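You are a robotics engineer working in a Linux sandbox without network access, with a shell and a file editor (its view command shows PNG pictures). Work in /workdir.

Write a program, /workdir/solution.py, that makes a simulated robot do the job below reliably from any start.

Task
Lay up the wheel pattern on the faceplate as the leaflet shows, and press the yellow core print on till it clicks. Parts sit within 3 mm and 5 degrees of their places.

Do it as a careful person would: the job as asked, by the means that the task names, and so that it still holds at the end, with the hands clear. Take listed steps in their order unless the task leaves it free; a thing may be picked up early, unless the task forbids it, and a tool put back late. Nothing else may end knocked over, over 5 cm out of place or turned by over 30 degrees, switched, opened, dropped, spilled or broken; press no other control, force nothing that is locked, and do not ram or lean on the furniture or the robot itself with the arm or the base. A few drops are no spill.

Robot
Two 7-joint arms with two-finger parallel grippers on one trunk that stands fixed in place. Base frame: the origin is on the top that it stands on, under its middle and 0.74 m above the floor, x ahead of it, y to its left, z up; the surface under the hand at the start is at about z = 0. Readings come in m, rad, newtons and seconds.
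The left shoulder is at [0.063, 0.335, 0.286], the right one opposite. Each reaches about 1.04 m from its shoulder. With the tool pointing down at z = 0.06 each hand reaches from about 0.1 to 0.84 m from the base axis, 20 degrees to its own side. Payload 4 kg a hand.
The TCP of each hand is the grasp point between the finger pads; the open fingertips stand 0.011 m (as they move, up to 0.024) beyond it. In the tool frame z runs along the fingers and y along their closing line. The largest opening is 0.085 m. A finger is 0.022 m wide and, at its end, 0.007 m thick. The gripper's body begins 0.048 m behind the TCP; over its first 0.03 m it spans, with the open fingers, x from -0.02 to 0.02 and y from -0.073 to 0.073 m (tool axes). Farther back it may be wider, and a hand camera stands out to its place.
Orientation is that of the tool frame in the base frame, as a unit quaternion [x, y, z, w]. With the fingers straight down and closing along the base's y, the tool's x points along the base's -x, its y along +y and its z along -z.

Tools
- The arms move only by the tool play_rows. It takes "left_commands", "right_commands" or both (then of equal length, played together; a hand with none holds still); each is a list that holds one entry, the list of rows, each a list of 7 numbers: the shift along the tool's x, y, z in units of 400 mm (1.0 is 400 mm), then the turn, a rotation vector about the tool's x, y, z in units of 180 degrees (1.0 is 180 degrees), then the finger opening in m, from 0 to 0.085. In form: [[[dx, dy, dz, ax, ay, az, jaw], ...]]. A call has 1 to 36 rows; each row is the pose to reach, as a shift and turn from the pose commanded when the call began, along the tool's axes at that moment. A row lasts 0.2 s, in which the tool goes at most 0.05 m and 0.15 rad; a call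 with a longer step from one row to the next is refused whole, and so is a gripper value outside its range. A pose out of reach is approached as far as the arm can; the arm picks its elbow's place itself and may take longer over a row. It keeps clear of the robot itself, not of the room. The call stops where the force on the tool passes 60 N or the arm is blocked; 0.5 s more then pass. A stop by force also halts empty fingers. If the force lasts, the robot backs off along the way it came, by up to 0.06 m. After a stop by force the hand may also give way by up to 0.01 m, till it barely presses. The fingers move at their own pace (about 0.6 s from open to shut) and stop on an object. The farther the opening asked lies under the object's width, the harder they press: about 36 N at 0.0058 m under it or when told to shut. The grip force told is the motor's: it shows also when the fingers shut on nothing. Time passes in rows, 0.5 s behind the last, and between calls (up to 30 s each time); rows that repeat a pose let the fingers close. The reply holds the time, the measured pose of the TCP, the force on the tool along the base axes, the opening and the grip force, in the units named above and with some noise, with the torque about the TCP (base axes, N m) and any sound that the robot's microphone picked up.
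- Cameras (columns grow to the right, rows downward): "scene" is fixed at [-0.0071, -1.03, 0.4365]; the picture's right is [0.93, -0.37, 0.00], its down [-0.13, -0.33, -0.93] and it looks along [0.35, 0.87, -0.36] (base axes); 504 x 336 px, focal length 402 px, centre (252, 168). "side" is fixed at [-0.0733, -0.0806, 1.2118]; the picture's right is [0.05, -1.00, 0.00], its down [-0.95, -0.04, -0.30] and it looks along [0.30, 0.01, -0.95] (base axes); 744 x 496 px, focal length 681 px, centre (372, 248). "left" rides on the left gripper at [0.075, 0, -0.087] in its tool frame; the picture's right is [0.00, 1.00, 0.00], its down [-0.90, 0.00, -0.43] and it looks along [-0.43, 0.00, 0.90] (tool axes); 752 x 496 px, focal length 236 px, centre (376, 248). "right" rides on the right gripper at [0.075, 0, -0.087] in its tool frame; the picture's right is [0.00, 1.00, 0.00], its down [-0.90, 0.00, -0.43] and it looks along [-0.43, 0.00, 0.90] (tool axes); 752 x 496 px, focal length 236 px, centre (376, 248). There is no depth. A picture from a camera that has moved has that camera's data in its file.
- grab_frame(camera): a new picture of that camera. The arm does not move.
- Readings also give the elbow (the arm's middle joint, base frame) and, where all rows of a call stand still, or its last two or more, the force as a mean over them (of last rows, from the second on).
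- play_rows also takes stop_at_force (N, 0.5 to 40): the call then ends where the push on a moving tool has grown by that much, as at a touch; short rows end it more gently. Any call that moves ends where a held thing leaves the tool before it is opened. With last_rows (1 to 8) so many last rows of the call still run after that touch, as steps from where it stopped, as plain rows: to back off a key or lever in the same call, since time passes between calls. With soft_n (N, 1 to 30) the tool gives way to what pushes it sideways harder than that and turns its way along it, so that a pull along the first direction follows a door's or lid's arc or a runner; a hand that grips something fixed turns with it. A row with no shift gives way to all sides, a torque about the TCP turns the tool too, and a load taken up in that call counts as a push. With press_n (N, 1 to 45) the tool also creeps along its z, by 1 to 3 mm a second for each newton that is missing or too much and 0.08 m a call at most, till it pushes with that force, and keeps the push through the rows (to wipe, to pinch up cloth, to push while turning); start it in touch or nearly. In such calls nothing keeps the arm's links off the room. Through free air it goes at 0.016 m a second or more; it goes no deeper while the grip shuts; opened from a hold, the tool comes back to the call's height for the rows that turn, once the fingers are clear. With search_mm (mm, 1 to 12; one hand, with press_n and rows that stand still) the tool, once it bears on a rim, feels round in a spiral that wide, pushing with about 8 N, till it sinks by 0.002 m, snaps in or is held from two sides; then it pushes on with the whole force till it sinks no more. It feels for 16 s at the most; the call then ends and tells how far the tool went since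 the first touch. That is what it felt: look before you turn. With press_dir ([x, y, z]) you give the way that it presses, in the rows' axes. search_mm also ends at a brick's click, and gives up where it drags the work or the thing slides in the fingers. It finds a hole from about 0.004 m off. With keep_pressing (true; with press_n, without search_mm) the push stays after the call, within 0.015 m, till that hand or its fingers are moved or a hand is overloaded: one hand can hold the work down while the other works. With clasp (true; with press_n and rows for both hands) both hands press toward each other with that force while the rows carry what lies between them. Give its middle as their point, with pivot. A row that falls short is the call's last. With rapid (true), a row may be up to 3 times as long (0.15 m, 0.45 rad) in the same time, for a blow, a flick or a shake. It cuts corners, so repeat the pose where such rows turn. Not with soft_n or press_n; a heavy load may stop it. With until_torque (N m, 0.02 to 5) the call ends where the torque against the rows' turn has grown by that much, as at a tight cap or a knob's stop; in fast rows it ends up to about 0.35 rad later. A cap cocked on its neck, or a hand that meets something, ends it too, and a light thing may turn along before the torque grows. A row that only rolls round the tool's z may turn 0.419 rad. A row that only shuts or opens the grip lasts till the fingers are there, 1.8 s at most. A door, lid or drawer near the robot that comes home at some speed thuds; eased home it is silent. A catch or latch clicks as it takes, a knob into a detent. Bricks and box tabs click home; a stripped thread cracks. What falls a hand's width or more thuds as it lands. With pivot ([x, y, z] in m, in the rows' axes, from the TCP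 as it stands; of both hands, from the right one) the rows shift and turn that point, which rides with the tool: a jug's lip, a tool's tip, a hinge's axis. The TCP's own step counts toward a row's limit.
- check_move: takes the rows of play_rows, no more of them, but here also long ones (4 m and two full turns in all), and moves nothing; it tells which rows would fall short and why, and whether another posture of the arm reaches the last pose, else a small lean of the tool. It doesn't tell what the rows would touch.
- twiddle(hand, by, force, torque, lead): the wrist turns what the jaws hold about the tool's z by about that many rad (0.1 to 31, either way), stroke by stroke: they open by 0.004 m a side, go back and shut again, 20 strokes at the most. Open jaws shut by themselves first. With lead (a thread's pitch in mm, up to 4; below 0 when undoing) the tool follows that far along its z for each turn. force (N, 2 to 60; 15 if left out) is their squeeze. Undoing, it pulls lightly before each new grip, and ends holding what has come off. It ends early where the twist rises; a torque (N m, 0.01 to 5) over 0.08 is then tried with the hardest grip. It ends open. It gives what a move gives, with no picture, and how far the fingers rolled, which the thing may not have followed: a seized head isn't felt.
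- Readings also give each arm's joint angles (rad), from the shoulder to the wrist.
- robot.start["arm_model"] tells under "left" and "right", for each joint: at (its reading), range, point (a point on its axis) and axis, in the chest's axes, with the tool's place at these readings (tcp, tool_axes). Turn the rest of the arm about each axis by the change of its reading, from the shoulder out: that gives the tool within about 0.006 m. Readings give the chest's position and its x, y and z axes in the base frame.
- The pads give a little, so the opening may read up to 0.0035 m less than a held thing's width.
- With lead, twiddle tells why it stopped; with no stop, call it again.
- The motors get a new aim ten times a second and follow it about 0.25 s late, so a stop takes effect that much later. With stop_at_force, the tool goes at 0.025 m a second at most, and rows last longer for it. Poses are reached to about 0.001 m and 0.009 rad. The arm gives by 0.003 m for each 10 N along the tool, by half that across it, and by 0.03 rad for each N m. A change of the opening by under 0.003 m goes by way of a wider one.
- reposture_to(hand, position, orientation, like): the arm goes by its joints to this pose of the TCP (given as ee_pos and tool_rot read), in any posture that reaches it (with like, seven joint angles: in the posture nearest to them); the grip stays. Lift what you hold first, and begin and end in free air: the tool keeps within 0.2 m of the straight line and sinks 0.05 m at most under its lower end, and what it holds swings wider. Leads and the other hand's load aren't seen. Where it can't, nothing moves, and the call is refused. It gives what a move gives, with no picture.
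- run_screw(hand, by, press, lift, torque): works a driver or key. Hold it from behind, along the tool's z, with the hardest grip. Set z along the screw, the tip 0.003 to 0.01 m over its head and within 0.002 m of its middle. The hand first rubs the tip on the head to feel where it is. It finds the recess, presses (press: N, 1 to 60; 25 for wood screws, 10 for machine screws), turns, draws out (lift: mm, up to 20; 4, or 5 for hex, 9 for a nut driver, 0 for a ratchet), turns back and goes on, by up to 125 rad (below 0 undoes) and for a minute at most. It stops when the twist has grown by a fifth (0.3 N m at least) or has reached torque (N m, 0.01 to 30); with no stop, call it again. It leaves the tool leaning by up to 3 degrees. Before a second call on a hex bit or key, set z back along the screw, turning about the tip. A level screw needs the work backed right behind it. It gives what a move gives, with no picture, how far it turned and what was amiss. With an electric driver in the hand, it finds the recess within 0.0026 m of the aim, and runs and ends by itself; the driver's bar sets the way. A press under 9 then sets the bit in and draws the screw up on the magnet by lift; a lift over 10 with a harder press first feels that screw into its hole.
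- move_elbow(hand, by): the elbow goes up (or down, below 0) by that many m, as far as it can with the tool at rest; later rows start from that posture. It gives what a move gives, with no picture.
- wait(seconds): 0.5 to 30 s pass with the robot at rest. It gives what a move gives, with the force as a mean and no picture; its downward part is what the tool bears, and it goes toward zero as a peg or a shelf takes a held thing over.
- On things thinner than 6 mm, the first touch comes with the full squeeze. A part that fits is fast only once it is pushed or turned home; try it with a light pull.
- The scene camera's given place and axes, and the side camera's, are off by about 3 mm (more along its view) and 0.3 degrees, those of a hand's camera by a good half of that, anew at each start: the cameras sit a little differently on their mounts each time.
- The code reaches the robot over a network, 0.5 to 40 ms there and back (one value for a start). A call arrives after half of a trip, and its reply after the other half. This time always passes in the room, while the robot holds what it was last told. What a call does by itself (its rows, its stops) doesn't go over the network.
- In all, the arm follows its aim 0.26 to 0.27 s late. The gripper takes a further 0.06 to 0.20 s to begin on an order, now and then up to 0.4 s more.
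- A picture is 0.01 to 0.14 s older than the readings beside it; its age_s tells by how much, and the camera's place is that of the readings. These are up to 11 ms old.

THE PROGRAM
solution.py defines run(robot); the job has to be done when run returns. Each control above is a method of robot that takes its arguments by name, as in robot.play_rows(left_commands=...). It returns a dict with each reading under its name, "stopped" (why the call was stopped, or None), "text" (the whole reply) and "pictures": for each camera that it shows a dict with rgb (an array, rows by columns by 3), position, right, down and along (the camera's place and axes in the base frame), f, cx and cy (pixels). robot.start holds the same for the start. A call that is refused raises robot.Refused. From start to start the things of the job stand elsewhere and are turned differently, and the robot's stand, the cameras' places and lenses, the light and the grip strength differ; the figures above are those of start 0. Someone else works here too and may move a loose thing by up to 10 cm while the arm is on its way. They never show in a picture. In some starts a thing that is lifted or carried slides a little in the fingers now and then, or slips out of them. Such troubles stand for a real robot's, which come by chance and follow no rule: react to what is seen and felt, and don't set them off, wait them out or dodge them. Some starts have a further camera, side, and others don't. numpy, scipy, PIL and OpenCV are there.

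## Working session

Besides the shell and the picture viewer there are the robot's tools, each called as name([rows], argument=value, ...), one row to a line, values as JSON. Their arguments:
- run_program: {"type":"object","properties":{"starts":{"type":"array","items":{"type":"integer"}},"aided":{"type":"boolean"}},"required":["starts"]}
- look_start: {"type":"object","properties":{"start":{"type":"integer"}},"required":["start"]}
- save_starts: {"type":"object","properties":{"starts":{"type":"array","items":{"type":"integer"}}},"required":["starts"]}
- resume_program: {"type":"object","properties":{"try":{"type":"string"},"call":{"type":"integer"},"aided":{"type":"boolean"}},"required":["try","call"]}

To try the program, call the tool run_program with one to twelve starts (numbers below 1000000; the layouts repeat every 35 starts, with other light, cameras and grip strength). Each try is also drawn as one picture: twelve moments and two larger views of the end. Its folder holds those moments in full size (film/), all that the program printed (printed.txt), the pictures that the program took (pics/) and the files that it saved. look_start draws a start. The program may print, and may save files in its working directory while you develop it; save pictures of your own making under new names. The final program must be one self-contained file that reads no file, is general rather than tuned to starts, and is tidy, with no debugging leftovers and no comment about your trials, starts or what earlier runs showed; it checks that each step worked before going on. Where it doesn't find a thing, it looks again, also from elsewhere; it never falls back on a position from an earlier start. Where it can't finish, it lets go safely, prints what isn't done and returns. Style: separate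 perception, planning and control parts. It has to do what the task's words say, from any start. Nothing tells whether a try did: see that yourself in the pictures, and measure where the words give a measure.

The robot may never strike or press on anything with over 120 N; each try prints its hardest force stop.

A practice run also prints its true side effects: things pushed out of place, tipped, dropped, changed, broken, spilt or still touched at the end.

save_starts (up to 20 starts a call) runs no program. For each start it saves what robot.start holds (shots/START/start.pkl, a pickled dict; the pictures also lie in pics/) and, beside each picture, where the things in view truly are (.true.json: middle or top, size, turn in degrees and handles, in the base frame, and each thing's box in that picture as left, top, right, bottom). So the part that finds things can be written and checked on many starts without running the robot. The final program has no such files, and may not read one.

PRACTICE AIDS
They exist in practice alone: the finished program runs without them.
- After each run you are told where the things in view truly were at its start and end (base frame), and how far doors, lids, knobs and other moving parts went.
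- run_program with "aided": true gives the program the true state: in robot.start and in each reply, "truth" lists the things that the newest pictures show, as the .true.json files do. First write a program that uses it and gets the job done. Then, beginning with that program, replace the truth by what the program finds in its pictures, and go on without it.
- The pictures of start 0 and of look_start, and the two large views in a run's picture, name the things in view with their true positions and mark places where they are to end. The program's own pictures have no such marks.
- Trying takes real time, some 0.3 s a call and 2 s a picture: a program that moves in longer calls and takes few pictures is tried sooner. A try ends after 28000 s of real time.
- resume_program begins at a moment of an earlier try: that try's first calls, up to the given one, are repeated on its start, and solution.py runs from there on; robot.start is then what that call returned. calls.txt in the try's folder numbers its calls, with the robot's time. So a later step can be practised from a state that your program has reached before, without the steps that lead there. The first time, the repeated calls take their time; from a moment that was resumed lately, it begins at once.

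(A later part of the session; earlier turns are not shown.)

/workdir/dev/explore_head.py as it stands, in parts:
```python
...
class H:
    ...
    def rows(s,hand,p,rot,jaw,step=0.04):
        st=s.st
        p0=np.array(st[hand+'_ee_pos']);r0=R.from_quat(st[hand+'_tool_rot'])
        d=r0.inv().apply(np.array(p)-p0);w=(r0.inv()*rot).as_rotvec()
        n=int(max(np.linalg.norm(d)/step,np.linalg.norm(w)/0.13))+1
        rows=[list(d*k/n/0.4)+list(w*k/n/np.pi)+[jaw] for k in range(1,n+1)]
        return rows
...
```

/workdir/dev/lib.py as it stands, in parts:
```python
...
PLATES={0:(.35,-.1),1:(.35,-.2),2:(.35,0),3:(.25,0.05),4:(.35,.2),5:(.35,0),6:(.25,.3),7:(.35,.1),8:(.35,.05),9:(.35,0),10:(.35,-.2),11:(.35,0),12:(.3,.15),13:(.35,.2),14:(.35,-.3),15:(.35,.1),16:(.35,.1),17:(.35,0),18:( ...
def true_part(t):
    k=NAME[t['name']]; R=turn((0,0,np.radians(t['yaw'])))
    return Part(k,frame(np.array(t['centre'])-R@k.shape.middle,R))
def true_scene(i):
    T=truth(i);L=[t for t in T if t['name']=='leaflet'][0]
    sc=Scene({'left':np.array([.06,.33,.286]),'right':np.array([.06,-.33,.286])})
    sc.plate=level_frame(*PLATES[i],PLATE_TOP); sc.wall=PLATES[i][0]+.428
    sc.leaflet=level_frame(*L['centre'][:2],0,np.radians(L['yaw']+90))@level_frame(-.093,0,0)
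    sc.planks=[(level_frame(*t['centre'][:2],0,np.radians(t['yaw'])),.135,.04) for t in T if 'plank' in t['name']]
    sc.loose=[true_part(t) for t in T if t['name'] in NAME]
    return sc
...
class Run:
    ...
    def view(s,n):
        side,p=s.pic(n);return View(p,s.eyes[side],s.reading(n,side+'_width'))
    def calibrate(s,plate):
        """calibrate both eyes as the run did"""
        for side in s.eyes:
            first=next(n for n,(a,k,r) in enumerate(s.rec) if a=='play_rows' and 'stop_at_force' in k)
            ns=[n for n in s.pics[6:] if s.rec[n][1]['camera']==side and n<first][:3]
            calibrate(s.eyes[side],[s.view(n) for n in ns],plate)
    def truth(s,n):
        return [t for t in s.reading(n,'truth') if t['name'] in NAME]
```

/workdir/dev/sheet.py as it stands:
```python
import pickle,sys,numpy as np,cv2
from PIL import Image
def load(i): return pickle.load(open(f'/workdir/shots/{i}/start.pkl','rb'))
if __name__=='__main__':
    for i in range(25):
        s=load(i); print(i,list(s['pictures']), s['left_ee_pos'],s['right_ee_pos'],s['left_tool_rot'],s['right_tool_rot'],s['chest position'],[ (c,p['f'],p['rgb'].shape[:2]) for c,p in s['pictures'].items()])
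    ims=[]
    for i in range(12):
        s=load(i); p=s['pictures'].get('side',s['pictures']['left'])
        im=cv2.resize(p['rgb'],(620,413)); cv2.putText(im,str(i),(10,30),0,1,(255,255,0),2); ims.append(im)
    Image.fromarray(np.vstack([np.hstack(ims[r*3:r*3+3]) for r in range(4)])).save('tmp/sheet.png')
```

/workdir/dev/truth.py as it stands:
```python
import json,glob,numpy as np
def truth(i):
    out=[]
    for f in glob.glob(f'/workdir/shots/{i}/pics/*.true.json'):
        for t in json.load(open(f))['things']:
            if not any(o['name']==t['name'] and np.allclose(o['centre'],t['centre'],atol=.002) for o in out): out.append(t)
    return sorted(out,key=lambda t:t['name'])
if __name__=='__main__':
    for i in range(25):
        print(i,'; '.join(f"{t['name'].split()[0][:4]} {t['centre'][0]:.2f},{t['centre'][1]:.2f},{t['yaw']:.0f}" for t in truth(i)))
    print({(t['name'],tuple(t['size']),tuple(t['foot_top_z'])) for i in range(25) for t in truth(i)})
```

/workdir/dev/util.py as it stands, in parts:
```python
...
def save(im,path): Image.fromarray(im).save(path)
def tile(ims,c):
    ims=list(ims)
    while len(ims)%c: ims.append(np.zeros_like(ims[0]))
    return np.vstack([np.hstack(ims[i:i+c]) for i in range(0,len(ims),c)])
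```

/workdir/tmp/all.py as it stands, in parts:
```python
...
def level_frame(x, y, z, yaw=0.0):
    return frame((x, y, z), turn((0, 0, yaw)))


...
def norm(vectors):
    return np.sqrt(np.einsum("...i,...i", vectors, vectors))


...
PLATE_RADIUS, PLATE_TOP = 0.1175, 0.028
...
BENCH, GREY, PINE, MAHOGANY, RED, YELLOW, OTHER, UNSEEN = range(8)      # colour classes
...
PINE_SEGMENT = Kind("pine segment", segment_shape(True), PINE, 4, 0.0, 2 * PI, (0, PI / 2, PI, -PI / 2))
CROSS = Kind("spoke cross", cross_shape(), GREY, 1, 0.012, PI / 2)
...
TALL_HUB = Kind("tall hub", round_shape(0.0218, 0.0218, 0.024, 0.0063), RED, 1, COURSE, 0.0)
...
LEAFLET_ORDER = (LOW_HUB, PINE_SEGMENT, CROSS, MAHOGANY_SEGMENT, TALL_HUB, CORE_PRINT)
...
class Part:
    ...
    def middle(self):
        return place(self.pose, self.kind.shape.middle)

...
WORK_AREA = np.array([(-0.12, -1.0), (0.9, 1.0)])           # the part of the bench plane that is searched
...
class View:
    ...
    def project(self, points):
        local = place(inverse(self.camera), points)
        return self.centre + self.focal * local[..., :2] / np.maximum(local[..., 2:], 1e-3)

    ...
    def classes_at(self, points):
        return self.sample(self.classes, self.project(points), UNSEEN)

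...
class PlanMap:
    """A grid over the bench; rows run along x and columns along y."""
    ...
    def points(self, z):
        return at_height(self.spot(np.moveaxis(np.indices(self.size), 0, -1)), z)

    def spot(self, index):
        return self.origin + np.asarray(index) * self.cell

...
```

```bash
cd /workdir; python - <<'EOF'
import pickle,glob,re,numpy as np
# all real slips: width falls well under the width at the grip
for d in sorted(glob.glob('runs/00[89]*')+glob.glob('runs/01[0-3]*'),key=lambda d:(d[5:8],int(d.split('start')[1]))):
    try: L=open(d+'/log.txt').read().splitlines()
    except Exception as e: print(d,'nolog'); continue
    ev=[l for l in L if 'left the tool' in l or 'Slipped' in l or re.match(r'^(search|find_stray)',l)]
    print(d, open(d+'/printed.txt').read().strip()[-120:].replace('\n',' | '), len(ev))
    for l in ev[:6]: print('     ',re.sub(r' q \[[^]]*\]','',l)[:150])
EOF
```

```text
runs/008_start0  0
runs/008_start1  0
runs/008_start2  0
runs/008_start3  0
runs/009_start4  0
runs/009_start5  0
runs/009_start6  0
runs/009_start7 Not done: no way to put the part down 0
runs/009_start8  0
runs/009_start9  0
runs/009_start10  0
runs/009_start11  0
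runs/010_start7 1, -0.66, 2.4] 0.0417 stopped in row 3 ( |     up [0.351  0.0994 0.1255] ([0.35, 0.099, 0.109], 1) [ 0.7 -0.2 -0.6] 0.0417 0
runs/011_start7  0
runs/011_start12  2
        93 play l 5  t 186.8 [0.3432, 0.4119, 0.0767] w 0.0253 F [-0.2, 1.5, -0.3] stopped in row 5 (left hand): the held thing left the tool; the commanded
        182 play l 30  t 337.9 [0.4209, 0.4658, 0.0754] w 0.0366 F [-0.2, 0.6, 0.1] stopped in row 11 (left hand): the held thing left the tool; the command
runs/011_start13  0
runs/011_start14  0
runs/011_start15  1
        251 play l 5  t 482.1 [0.1955, -0.3182, 0.077] w 0.0258 F [0.1, 1.0, -0.3] stopped in row 5 (left hand): the held thing left the tool; the commanded
runs/011_start16 Not done: the core print does not go on 1
        306 play r 27  t 610.4 [0.4395, -0.1446, 0.0786] w 0.0205 F [0.2, 0.2, 0.5] stopped in row 14 (right hand): the held thing left the tool; the comman
runs/011_start17  0
runs/011_start18  0
runs/011_start19  0
runs/011_start20  0
runs/011_start21  0
runs/011_start22  0
runs/012_start7  0.064], 1) [-3.23, 0.96, 1.05]  |     up 236.9 [0.3513 0.1002 0.1244] [0.1 0.1] ([0.351, 0.1, 0.109], 1) [ 0.2  0.9 -0.7] 0
runs/013_start23  0
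runs/013_start24  4
      find_stray_part [3.5s] (array([ 0.124, -0.033]), 3, ('pine 0.123,-0.019,-15', 'support', 1.0))
      search [5.7s] ('pine segment', 'pine 0.123,-0.019,-15')
      find_stray_part [3.6s] (array([0.4  , 0.034]), 3, ('pine 0.394,0.033,119', 'support', 1.0))
      search [4.7s] ('pine segment', 'pine 0.394,0.033,119')
```

```bash
cd /workdir; for i in 35 36 37 38 39 40; do echo == $i; grep -E "^(INJECT|find_stray|search|choose)" runs/014_start$i/log.txt | sed 's/array//g' | awk '!s[$0]++' | grep -E "INJECT|find_stray" | cut -c1-200 | head -14; cat runs/014_start$i/printed.txt | tail -2; done
```

```text
== 35
find_stray_part [1.9s] (([ 0.37 , -0.412]), 3, ('low  0.364,-0.419,-137', 'support', 0.98))
INJECT low hub at [ 0.373 -0.147  0.143] from plate 0.052 -> [([0.372, -0.149, 0.034], 7.0, 0)]
find_stray_part [1.7s] (([ 0.376, -0.148]), 3, ('low  0.373,-0.148,0', 'support', 1.0))
INJECT pine segment at [ 0.371 -0.107  0.136] from plate 0.022 -> [([0.362, -0.119, 0.053], -39.0, 25)]
find_stray_part [3.7s] (([ 0.359, -0.114]), 3, ('pine 0.362,-0.119,-39 z0.053 tilt25', 'support', 0.98))
INJECT pine segment at [0.338 0.049 0.138] from plate 0.15 -> [([0.316, 0.074, 0.012], -104.0, 180)]
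find_stray_part [3.4s] (([0.32 , 0.082]), 3, ('pine 0.316,0.074,-104', 'support', 0.95))
find_stray_part [3.7s] (([ 0.36, -0.12]), 3, ('pine 0.362,-0.119,-39 z0.053 tilt25', 'support', 0.98))
find_stray_part [3.4s] (([ 0.361, -0.117]), 3, ('pine 0.362,-0.119,-39 z0.053 tilt25', 'support', 0.98))
find_stray_part [3.6s] (([ 0.361, -0.119]), 3, ('pine 0.362,-0.119,-39 z0.053 tilt25', 'support', 0.99))
find_stray_part [3.6s] (([ 0.361, -0.116]), 3, ('pine 0.362,-0.119,-39 z0.053 tilt25', 'support', 0.99))
find_stray_part [3.3s] (([ 0.36 , -0.119]), 3, ('pine 0.362,-0.119,-39 z0.053 tilt25', 'support', 0.98))
find_stray_part [3.4s] (([ 0.359, -0.122]), 3, ('pine 0.362,-0.119,-39 z0.053 tilt25', 'support', 0.98))
find_stray_part [3.4s] (([ 0.361, -0.118]), 3, ('pine 0.362,-0.119,-39 z0.053 tilt25', 'support', 0.99))
Not done: the pine segment could not be gripped and laid. Still to lay: 1 x pine segment, 1 x spoke cross, 4 x mahogany segment, 1 x tall hub, 1 x core print.
== 36
INJECT low hub at [ 0.413 -0.219  0.143] from plate 0.065 -> [([0.407, -0.211, 0.034], 144.0, 180)]
find_stray_part [1.8s] (([ 0.422, -0.176]), 3, ('low  0.408,-0.211,-137', 'support', 1.0))
INJECT pine segment at [ 0.357 -0.053  0.135] from plate 0.148 -> [([0.342, -0.038, 0.038], -21.0, 2)]
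find_stray_part [5.1s] (([ 0.332, -0.027]), 3, ('pine 0.342,-0.038,-21 z0.039 tilt2', 'support', 0.98))
INJECT pine segment at [ 0.356 -0.102  0.136] from plate 0.098 -> [([0.378, 0.013, 0.012], -56.0, 180)]
find_stray_part [3.7s] (([0.374, 0.014]), 3, ('pine 0.379,0.013,-56', 'support', 0.94))
INJECT pine segment at [ 0.265 -0.201  0.124] from plate 0.086 -> [([0.296, -0.209, 0.066], 140.0, 58)]
find_stray_part [3.4s] (([ 0.306, -0.205]), 3, ('pine 0.297,-0.210,140 z0.066 tilt59', 'support', 0.95))
find_stray_part [3.7s] (([ 0.298, -0.205]), 3, ('pine 0.297,-0.210,141 z0.066 tilt59', 'support', 0.96))
find_stray_part [3.6s] (([ 0.298, -0.205]), 3, ('pine 0.297,-0.210,141 z0.066 tilt59', 'support', 0.97))
find_stray_part [3.6s] (([ 0.298, -0.207]), 3, ('pine 0.297,-0.210,141 z0.067 tilt59', 'support', 0.96))
find_stray_part [3.4s] (([ 0.298, -0.204]), 3, ('pine 0.297,-0.210,140 z0.066 tilt59', 'support', 0.97))
find_stray_part [3.2s] (([ 0.298, -0.204]), 3, ('pine 0.297,-0.210,140 z0.066 tilt59', 'support', 0.95))
find_stray_part [3.3s] (([ 0.298, -0.205]), 3, ('pine 0.297,-0.210,141 z0.066 tilt59', 'support', 0.95))
Not done: the pine segment could not be gripped and laid. Still to lay: 1 x pine segment, 1 x spoke cross, 4 x mahogany segment, 1 x tall hub, 1 x core print.
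== 37
INJECT low hub at [ 0.293 -0.266  0.075] from plate 0.272 -> [([0.285, -0.28, 0.006], -78.0, 0)]
find_stray_part [1.8s] (([ 0.292, -0.274]), 3, ('low  0.286,-0.281,0', 'support', 0.94))
INJECT spoke cross at [0.393 0.178 0.133] from plate 0.183 -> [([0.392, 0.191, 0.006], -80.0, 0)]
find_stray_part [4.7s] (([0.399, 0.193]), 3, ('spok 0.392,0.190,-81', 'support', 0.94))
INJECT mahogany segment at [ 0.365 -0.184  0.115] from plate 0.184 -> [([0.354, -0.181, 0.012], -34.0, 0)]
find_stray_part [3.7s] (([ 0.354, -0.174]), 3, ('maho 0.354,-0.181,-34', 'support', 0.99))
INJECT mahogany segment at [ 0.474 -0.165  0.136] from plate 0.206 -> [([0.48, -0.155, 0.012], -109.0, 0)]
find_stray_part [3.2s] (([ 0.489, -0.145]), 3, ('maho 0.481,-0.155,-109', 'support', 1.0))
INJECT tall hub at [ 0.351 -0.001  0.138] from plate 0.001 -> [([0.316, -0.031, 0.053], 127.0, 119)]
find_stray_part [28.4s] (([ 0.311, -0.027]), 3, ('tall 0.317,-0.032,60 z0.053 tilt62', 'support', 0.8))
find_stray_part [28.0s] (([ 0.32 , -0.019]), 3, ('tall 0.317,-0.032,77 z0.053 tilt62', 'support', 0.81))
find_stray_part [27.2s] (([ 0.32 , -0.019]), 3, ('tall 0.317,-0.032,92 z0.053 tilt62', 'support', 0.83))
find_stray_part [28.7s] (([ 0.32 , -0.019]), 3, ('tall 0.317,-0.032,77 z0.054 tilt62', 'support', 0.8))
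find_stray_part [27.7s] (([ 0.32 , -0.019]), 3, ('tall 0.317,-0.032,77 z0.053 tilt62', 'support', 0.81))
Not done: the tall hub could not be gripped and laid. Still to lay: 1 x tall hub, 1 x core print.
== 38
INJECT low hub at [ 0.238 -0.042  0.135] from plate 0.092 -> [([0.23, -0.052, 0.034], -159.0, 0)]
find_stray_part [1.7s] (([ 0.232, -0.049]), 3, ('low  0.230,-0.052,-0', 'support', 1.0))
INJECT pine segment at [0.388 0.239 0.077] from plate 0.234 -> [([0.373, 0.251, 0.012], 37.0, 0)]
find_stray_part [3.7s] (([0.372, 0.257]), 3, ('pine 0.372,0.251,37', 'support', 0.99))
INJECT pine segment at [ 0.254 -0.009  0.136] from plate 0.059 -> [([0.245, 0.005, 0.056], -152.0, 90)]
find_stray_part [29.6s] (([0.242, 0.012]), 3, None)
find_stray_part [18.4s] (([ 0.386, -0.77 ]), 3, None)
find_stray_part [18.9s] (([ 0.426, -0.848]), 3, None)
find_stray_part [19.7s] (([ 0.586, -0.664]), 3, None)
find_stray_part [18.4s] (([ 0.36 , -0.704]), 3, None)
find_stray_part [17.5s] (([ 0.466, -0.689]), 3, None)
find_stray_part [16.6s] (([ 0.336, -0.76 ]), 3, None)
find_stray_part [18.1s] (([ 0.46, -0.78]), 3, None)
find_stray_part [30.8s] (([0.218, 0.034]), 3, None)
Not done: no pine segment is to be seen. Still to lay: 1 x pine segment, 1 x spoke cross, 4 x mahogany segment, 1 x tall hub, 1 x core print.
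== 39
INJECT low hub at [ 0.278 -0.065  0.074] from plate 0.274 -> [([0.27, -0.077, 0.03], 77.0, 0)]
find_stray_part [1.7s] (([ 0.27 , -0.072]), 3, ('low  0.270,-0.077,-0', 'support', 1.0))
INJECT pine segment at [0.375 0.29  0.139] from plate 0.093 -> [([0.361, 0.267, 0.062], -166.0, 170)]
find_stray_part [3.3s] (([0.351, 0.229]), 3, ('pine 0.361,0.268,-166 z0.063 tilt170', 'support', 0.94))
find_stray_part [4.0s] (([0.362, 0.23 ]), 3, ('pine 0.361,0.267,-166 z0.063 tilt170', 'support', 0.95))
find_stray_part [3.4s] (([0.364, 0.23 ]), 3, ('pine 0.361,0.268,-166 z0.063 tilt10', 'support', 0.92))
INJECT spoke cross at [0.391 0.304 0.131] from plate 0.112 -> [([0.417, 0.349, 0.034], -90.0, 25)]
find_stray_part [4.3s] (([0.417, 0.359]), 3, ('spok 0.417,0.350,-90 z0.034 tilt25', 'support', 0.93))
find_stray_part [4.8s] (([0.412, 0.347]), 3, ('spok 0.416,0.349,-90 z0.034 tilt25', 'support', 0.9))
find_stray_part [13.0s] (([0.409, 0.343]), 3, ('spok 0.413,0.346,175 z0.035 tilt25', 'support', 0.9))
find_stray_part [4.6s] (([ 0.425, -0.048]), 3, ('spok 0.424,-0.050,46', 'support', 0.96))
find_stray_part [19.9s] (([0.395, 0.188]), 3, ('spok 0.391,0.184,97', 'support', 0.88))
Not done: the spoke cross could not be gripped and laid. Still to lay: 1 x spoke cross, 4 x mahogany segment, 1 x tall hub, 1 x core print.
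== 40
INJECT pine segment at [0.469 0.067 0.136] from plate 0.136 -> [([0.509, 0.091, 0.012], -143.0, 180)]
find_stray_part [3.6s] (([0.516, 0.1  ]), 3, ('pine 0.509,0.091,-143', 'support', 0.94))
INJECT pine segment at [0.203 0.2   0.077] from plate 0.249 -> [([0.194, 0.198, 0.012], -4.0, 0)]
find_stray_part [3.3s] (([0.198, 0.204]), 3, ('pine 0.194,0.198,-4', 'support', 1.0))
INJECT pine segment at [ 0.464 -0.056  0.138] from plate 0.127 -> [([0.427, 0.0, 0.04], 0.0, 0)]
find_stray_part [3.7s] (([ 0.515, -0.023]), 3, ('pine 0.507,-0.029,176', 'support', 0.99))
INJECT spoke cross at [0.327 0.438 0.073] from plate 0.439 -> [([0.318, 0.446, 0.006], -64.0, 0)]
find_stray_part [4.7s] (([0.325, 0.451]), 3, ('spok 0.318,0.446,-154', 'support', 0.93))
find_stray_part [4.5s] (([ 0.316, -0.192]), 3, ('spok 0.311,-0.198,121', 'support', 0.98))
Not done: the spoke cross could not be gripped and laid. Still to lay: 1 x spoke cross, 4 x mahogany segment, 1 x tall hub, 1 x core print.
```

```bash
cd /workdir; cat tmp/v5.py; echo ------; cat tmp/v2.py; echo -----; cat dev/t_plan.py; for i in 35 36 37 38 39; do echo == $i; grep -B14 -E "^find_stray" runs/014_start$i/log.txt | grep -E " pic |^find_stray" | sed 's/array//g' | cut -c1-110 | tr '\n' ' ' | sed 's/find_stray_part/\n   FS/g' | head -9; echo; done
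```

```text
import sys; sys.path.insert(0,'/workdir/dev')
from lib import *
sh=PINE_SEGMENT.shape
for d in sorted(glob.glob('runs/014_*'))+glob.glob('runs/011_start1[2-7]'):
    i=int(d.split('start')[1])%35; R=Run(d); R.calibrate(level_frame(*PLATES[i],PLATE_TOP)); out=[]
    for n in R.pics[12:]:
        if not(n+2<len(R.rec) and any(R.rec[m][1].get('stop_at_force') in (6,8) for m in (n+1,n+2))): continue
        v=R.view(n); T=[t for t in R.truth(n) if 'pine' in t['name'] and norm(np.array(t['centre'][:2])-v.tool[:2,3])<.06 and t['centre'][2]<.013]
        if not T: continue
        t=T[0]; p,s=fit_part([v],true_part(t)); q,s2=fit_part([v],Part(p.kind,p.pose@sh.flip))
        out.append(f"{t['tilt']}:{s:.2f}/{s2-s:+.3f}")
    print(d[5:],out)
R=Run('runs/014_start38'); ims=[]
for n in [n for n in R.pics if 184<n<200][:2]:
    v=R.view(n); ims+=[v.rgb.astype(np.uint8)[::2,::2],PAL[v.classes][::2,::2]]
util.save(util.tile(ims,4),'tmp/a.png')
------
import sys; sys.path.insert(0,'/workdir/dev')
from lib import *
R=Run('/workdir/runs/011_start16'); R.calibrate(level_frame(*PLATES[16],PLATE_TOP))
sc=true_scene(16); sc.loose=[]; sc.laid=[true_part(t) for t in R.truth(313) if t['name']!='core print']; print(len(sc.laid))
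for ns in ((310,313,360),(313,360),(310,313)):
    V=[R.view(n) for n in ns]
    print(unexplained_spots(V[0],sc,YELLOW))
    t=time.time(); P=filling_poses(V,sc,CORE_PRINT,np.array([.49,-.12,.02])); t1=time.time()-t
    p=find_stray_part(V,sc,YELLOW,np.array([.49,-.12,.02])); print(len(P),round(t1,1),round(time.time()-t,1),p and (p.middle,p.pose[:3,2]))
-----
from lib import *
for i in map(int,sys.argv[1:]) if sys.argv[1:] else range(25):
    sc=true_scene(i);side=None;t0=time.time();out=[]
    for kind in LEAFLET_ORDER:
        while sc.still_to_lay(kind):
            ch=next(transfers(sc,sc.loose_of(kind),lambda h:.1*(h[0]!=side)),None)
            if ch is None: out.append(kind.name[:4]+' NONE');sc.laid.append(Part(kind,free_seats(sc,kind)[0]));continue
            pick,put=ch[:2];side=pick.side
            body=body_holding(pick.grip.width,kind,inverse(pick.grip.tool))
            sc.loose.remove(pick.part)
            r=next(routes(sc,side,raised(pick.tool,HOVER),raised(put.tool,HOVER if len(ch)>2 else (PIN_TOP if kind in SEGMENTS else POST_TOP)+.025-put.pose[2,3]),body,True),None)
            lean=np.degrees(yaw_and_lean(pick.tool)[1][1]); c=pick.cost+put.cost+pick.grip.cost
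            o=(f" L{lean:.0f}" if abs(lean)>1 else '')+(' NOROUTE' if r is None else f" h{max(p[2,3] for p in r):.2f}" if max(p[2,3] for p in r)>.17 else '')+(' tight' if min(pick.opening,put.opening)-pick.grip.width<.01 else '')
            if o or c>1.6 or len(ch)>2: out.append(f"{kind.name[:4]}:{side[0]}{'*' if len(ch)>2 else ''} {c:.1f}"+o)
            (sc.loose if len(ch)>2 else sc.laid).append(Part(kind,put.pose))
    print(i,round(time.time()-t0),' | '.join(out),flush=True)
== 35
  53 pic right   56 pic right   59 pic right   62 pic right 
   FS [1.9s] (([ 0.37 , -0.412]), 3, ('low  0.364,-0.419,-137', 'support', 0.98))   80 pic right   83 pic right   86 pic right   89 pic right 
   FS [1.7s] (([ 0.376, -0.148]), 3, ('low  0.373,-0.148,0', 'support', 1.0))   151 pic right   154 pic right   157 pic right   160 pic right 
   FS [3.7s] (([ 0.359, -0.114]), 3, ('pine 0.362,-0.119,-39 z0.053 tilt25', 'support', 0.98))   202 pic right   205 pic right   208 pic right   211 pic right 
   FS [3.4s] (([0.32 , 0.082]), 3, ('pine 0.316,0.074,-104', 'support', 0.95))   234 pic right   237 pic right   240 pic right   243 pic right   246 pic right 
   FS [3.7s] (([ 0.36, -0.12]), 3, ('pine 0.362,-0.119,-39 z0.053 tilt25', 'support', 0.98))   249 pic right   252 pic right   255 pic right   258 pic right 
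   FS [3.4s] (([ 0.361, -0.117]), 3, ('pine 0.362,-0.119,-39 z0.053 tilt25', 'support', 0.98))   261 pic right   264 pic right   267 pic right   270 pic right 
   FS [3.6s] (([ 0.361, -0.119]), 3, ('pine 0.362,-0.119,-39 z0.053 tilt25', 'support', 0.99))   273 pic right   276 pic right   279 pic right   282 pic right 
   FS [3.6s] (([ 0.361, -0.116]), 3, ('pine 0.362,-0.119,-39 z0.053 tilt25', 'support', 0.99))   285 pic right   288 pic right   291 pic right   294 pic right 

== 36
  64 pic right   67 pic right   70 pic right   73 pic right   76 pic right 
   FS [1.8s] (([ 0.422, -0.176]), 3, ('low  0.408,-0.211,-137', 'support', 1.0))   116 pic right   119 pic right   122 pic right   125 pic right 
   FS [5.1s] (([ 0.332, -0.027]), 3, ('pine 0.342,-0.038,-21 z0.039 tilt2', 'support', 0.98))   164 pic right   167 pic right   170 pic right   173 pic right 
   FS [3.7s] (([0.374, 0.014]), 3, ('pine 0.379,0.013,-56', 'support', 0.94))   241 pic left   244 pic left   247 pic left   250 pic left 
   FS [3.4s] (([ 0.306, -0.205]), 3, ('pine 0.297,-0.210,140 z0.066 tilt59', 'support', 0.95))   253 pic left   256 pic left   259 pic left   262 pic left 
   FS [3.7s] (([ 0.298, -0.205]), 3, ('pine 0.297,-0.210,141 z0.066 tilt59', 'support', 0.96))   265 pic left   268 pic left   271 pic left   274 pic left 
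   FS [3.6s] (([ 0.298, -0.205]), 3, ('pine 0.297,-0.210,141 z0.066 tilt59', 'support', 0.97))   277 pic left   280 pic left   283 pic left   286 pic left 
   FS [3.6s] (([ 0.298, -0.207]), 3, ('pine 0.297,-0.210,141 z0.067 tilt59', 'support', 0.96))   289 pic left   292 pic left   295 pic left   298 pic left 
   FS [3.4s] (([ 0.298, -0.204]), 3, ('pine 0.297,-0.210,140 z0.066 tilt59', 'support', 0.97))   301 pic left   304 pic left   307 pic left   310 pic left 

== 37
  59 pic left   62 pic left   65 pic left   68 pic left 
   FS [1.8s] (([ 0.292, -0.274]), 3, ('low  0.286,-0.281,0', 'support', 0.94))   219 pic left   222 pic left   225 pic left   228 pic left 
   FS [4.7s] (([0.399, 0.193]), 3, ('spok 0.392,0.190,-81', 'support', 0.94))   272 pic right   275 pic right   278 pic right   281 pic right 
   FS [3.7s] (([ 0.354, -0.174]), 3, ('maho 0.354,-0.181,-34', 'support', 0.99))   327 pic right   330 pic right   333 pic right   336 pic right 
   FS [3.2s] (([ 0.489, -0.145]), 3, ('maho 0.481,-0.155,-109', 'support', 1.0))   425 pic left   428 pic left   431 pic left   434 pic left 
   FS [28.4s] (([ 0.311, -0.027]), 3, ('tall 0.317,-0.032,60 z0.053 tilt62', 'support', 0.8))   437 pic left   440 pic left   443 pic left   446 pic left 
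   FS [28.0s] (([ 0.32 , -0.019]), 3, ('tall 0.317,-0.032,77 z0.053 tilt62', 'support', 0.81))   449 pic left   452 pic left   455 pic left   458 pic left 
   FS [27.2s] (([ 0.32 , -0.019]), 3, ('tall 0.317,-0.032,92 z0.053 tilt62', 'support', 0.83))   461 pic left   464 pic left   467 pic left   470 pic left 
   FS [28.7s] (([ 0.32 , -0.019]), 3, ('tall 0.317,-0.032,77 z0.054 tilt62', 'support', 0.8))   473 pic left   476 pic left   479 pic left   482 pic left 

== 38
  68 pic left   71 pic left   74 pic left   77 pic left 
   FS [1.7s] (([ 0.232, -0.049]), 3, ('low  0.230,-0.052,-0', 'support', 1.0))   117 pic left   120 pic left   123 pic left   126 pic left 
   FS [3.7s] (([0.372, 0.257]), 3, ('pine 0.372,0.251,37', 'support', 0.99))   175 pic right   178 pic right   181 pic right   184 pic right 
   FS [29.6s] (([0.242, 0.012]), 3, None)   188 pic right   191 pic right   194 pic right   197 pic right 
   FS [18.4s] (([ 0.386, -0.77 ]), 3, None)   200 pic right   203 pic right   206 pic right 
   FS [18.9s] (([ 0.426, -0.848]), 3, None)   209 pic right   212 pic right   215 pic right   218 pic right 
   FS [19.7s] (([ 0.586, -0.664]), 3, None)   221 pic right   224 pic right   227 pic right 
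   FS [18.4s] (([ 0.36 , -0.704]), 3, None)   230 pic right   233 pic right   236 pic right   239 pic right 
   FS [17.5s] (([ 0.466, -0.689]), 3, None)   251 pic left   256 pic right   259 pic right   262 pic right   265 pic right 

== 39
  65 pic left   68 pic left   71 pic left   74 pic left 
   FS [1.7s] (([ 0.27 , -0.072]), 3, ('low  0.270,-0.077,-0', 'support', 1.0))   181 pic left   184 pic left   187 pic left   190 pic left 
   FS [3.3s] (([0.351, 0.229]), 3, ('pine 0.361,0.268,-166 z0.063 tilt170', 'support', 0.94))   193 pic left   196 pic left   199 pic left   202 pic left 
   FS [4.0s] (([0.362, 0.23 ]), 3, ('pine 0.361,0.267,-166 z0.063 tilt170', 'support', 0.95))   205 pic left   208 pic left   211 pic left   214 pic left 
   FS [3.4s] (([0.364, 0.23 ]), 3, ('pine 0.361,0.268,-166 z0.063 tilt10', 'support', 0.92))   262 pic left   265 pic left   268 pic left   271 pic left 
   FS [4.3s] (([0.417, 0.359]), 3, ('spok 0.417,0.350,-90 z0.034 tilt25', 'support', 0.93))   285 pic left   288 pic left   291 pic left   294 pic left 
   FS [4.8s] (([0.412, 0.347]), 3, ('spok 0.416,0.349,-90 z0.034 tilt25', 'support', 0.9))   308 pic left   311 pic left   314 pic left   317 pic left 
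   FS [13.0s] (([0.409, 0.343]), 3, ('spok 0.413,0.346,175 z0.035 tilt25', 'support', 0.9))   554 pic right   557 pic right   560 pic right   563 pic right 
   FS [4.6s] (([ 0.425, -0.048]), 3, ('spok 0.424,-0.050,46', 'support', 0.96))   620 pic right   623 pic right   626 pic right   629 pic right 
```

```bash
cd /workdir; cat > dev/cases.py <<'EOF'
from lib import *
CASES={ # run, views, kind, true middle
 'a':('014_start35',(154,157,160),PINE_SEGMENT,(.362,-.119,.053)),
 'b':('014_start36',(244,247,250),PINE_SEGMENT,(.296,-.209,.066)),
 'c':('014_start37',(428,431,434),TALL_HUB,(.316,-.031,.053)),
 'd':('014_start38',(178,181,184),PINE_SEGMENT,(.245,.005,.056)),
 'e':('014_start39',(184,187,190),PINE_SEGMENT,(.361,.267,.062)),
 'e2':('014_start39',(208,211,214),PINE_SEGMENT,(.361,.267,.062)),
 'f':('014_start39',(265,268,271),CROSS,(.417,.349,.034)),
 'g':('014_start35',(205,208,211),PINE_SEGMENT,(.316,.074,.012)),
 'h':('014_start36',(167,170,173),PINE_SEGMENT,(.378,.013,.012)),
 'i':('014_start36',(119,122,125),PINE_SEGMENT,(.342,-.038,.038)),
 'j':('014_start38',(120,123,126),PINE_SEGMENT,(.373,.251,.012)),
}
def case(key):
    d,ns,kind,mid=CASES[key] if isinstance(key,str) else key
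    i=int(d.split('start')[1])%35
    R=Run('/workdir/runs/'+d); R.calibrate(level_frame(*PLATES[i],PLATE_TOP))
    V=[R.view(n) for n in ns]
    sc=true_scene(i); sc.plate=V[0].eye.plate
    T=R.truth(ns[-1]); seen=[true_part(t) for t in T if norm(np.array(t['centre'])-mid)>.01 and t.get('tilt',0)<3]
    sc.laid=[p for p in seen if norm(p.middle[:2]-sc.plate[:2,3])<.09 and p.middle[2]>.03]
    near=[p for p in seen if p not in sc.laid]
    keep=[p for p in sc.loose if LEAFLET_ORDER.index(p.kind)>LEAFLET_ORDER.index(kind) and not any(norm(p.middle-q.middle)<.03 for q in near)]
    sc.loose=near+keep
    return sc,V,kind,np.array(mid)
EOF
cat > tmp/c1.py <<'EOF'
import sys; sys.path.insert(0,'/workdir/dev')
from cases import *
ims=[]
for k in 'abcdef':
    sc,V,kind,mid=case(k)
    for v in V[:2]:
        u=np.int32(v.project(mid)); im=np.pad(v.rgb.astype(np.uint8),((200,200),(200,200),(0,0)))
        ims.append(cv2.resize(im[u[1]+200-110:u[1]+200+110,u[0]+200-130:u[0]+200+130],None,fx=1.3,fy=1.3))
    print(k,len(sc.laid),len(sc.loose))
util.save(util.tile(ims,4),'tmp/a.png')
EOF
python tmp/c1.py
```

```text
a 2 9
b 2 7
c 10 1
d 2 9
e 4 7
f 4 6
```

View /workdir/tmp/a.png

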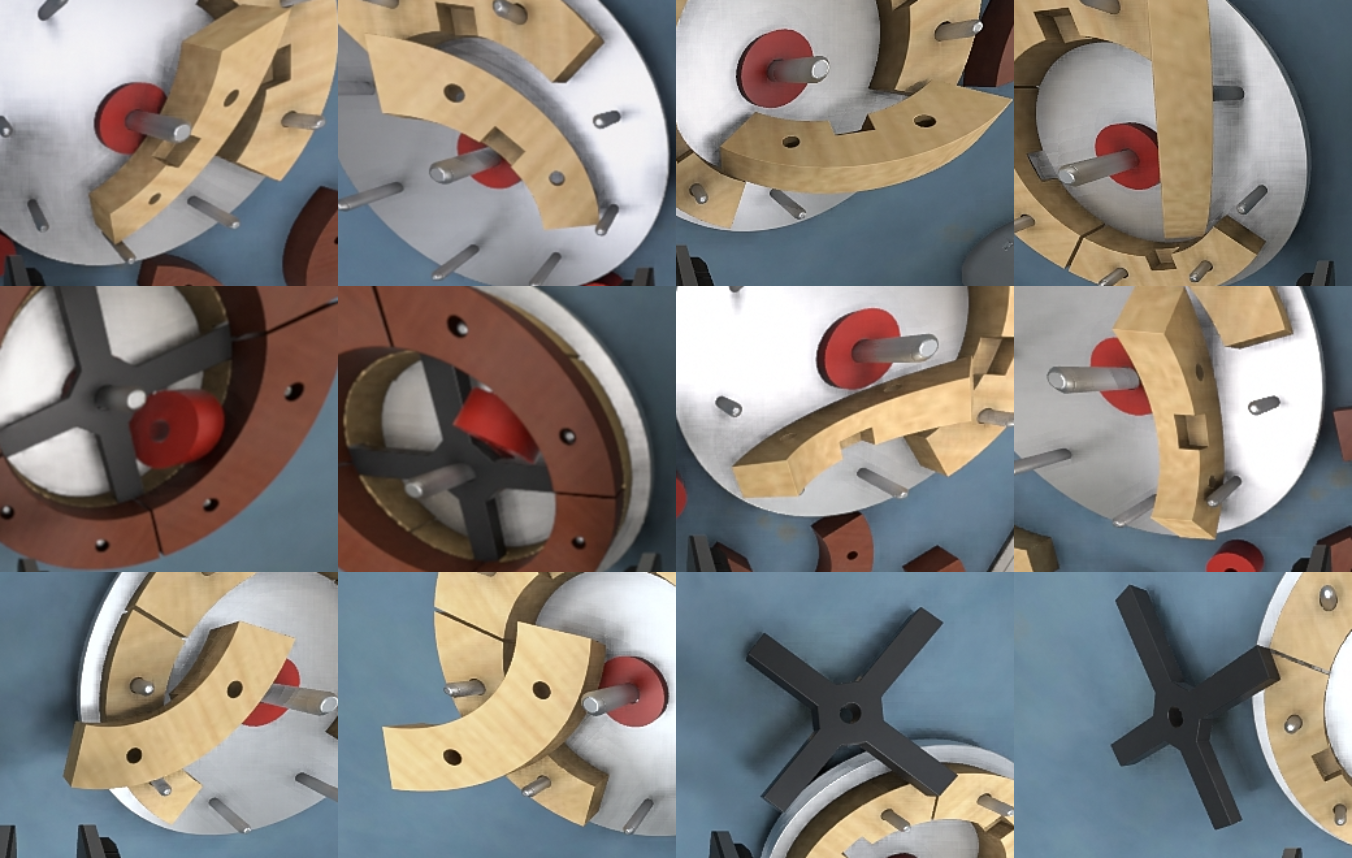

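```bash
cd /workdir; cat > tmp/c2.py <<'EOF'
import sys; sys.path.insert(0,'/workdir/dev')
from lib import *
ims=[]
for d in ['014_start35','014_start36','014_start37','014_start38','014_start39','014_start40','013_start23','013_start24']:
    R=Run('/workdir/runs/'+d); V=[R.view(n) for n in R.pics[:6]]
    grid=PlanMap(WORK_AREA,.004); floor=np.array([v.classes_at(grid.points(0.)) for v in V])
    bench=(floor==BENCH).any(0); seen=(floor!=UNSEEN).any(0)
    cols=np.flatnonzero(bench.sum(0)>.25/grid.cell); rows=np.flatnonzero(bench.sum(1)>.25/grid.cell)
    print(d,PLATES[int(d[-2:])%35],grid.spot((rows.min(),cols.min())),grid.spot((rows.max(),cols.max())))
    ims.append(np.uint8(np.dstack([bench*200,bench*200,seen*200]))[::-1,::-1])
util.save(util.tile(ims,3),'tmp/a.png')
EOF
python tmp/c2.py
```

```text
014_start35 (0.35, -0.1) [-0.068 -0.796] [0.776 0.604]
014_start36 (0.35, -0.2) [-0.068 -0.9  ] [0.78  0.516]
014_start37 (0.35, 0) [-0.064 -0.7  ] [0.78  0.716]
014_start38 (0.25, 0.05) [-0.12  -0.652] [0.68  0.792]
014_start39 (0.35, 0.2) [-0.064 -0.516] [0.776 0.912]
014_start40 (0.35, 0) [-0.064 -0.708] [0.78  0.712]
013_start23 (0.35, 0) [-0.064 -0.716] [0.784 0.732]
013_start24 (0.35, -0.2) [-0.068 -0.9  ] [0.78 0.52]
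```

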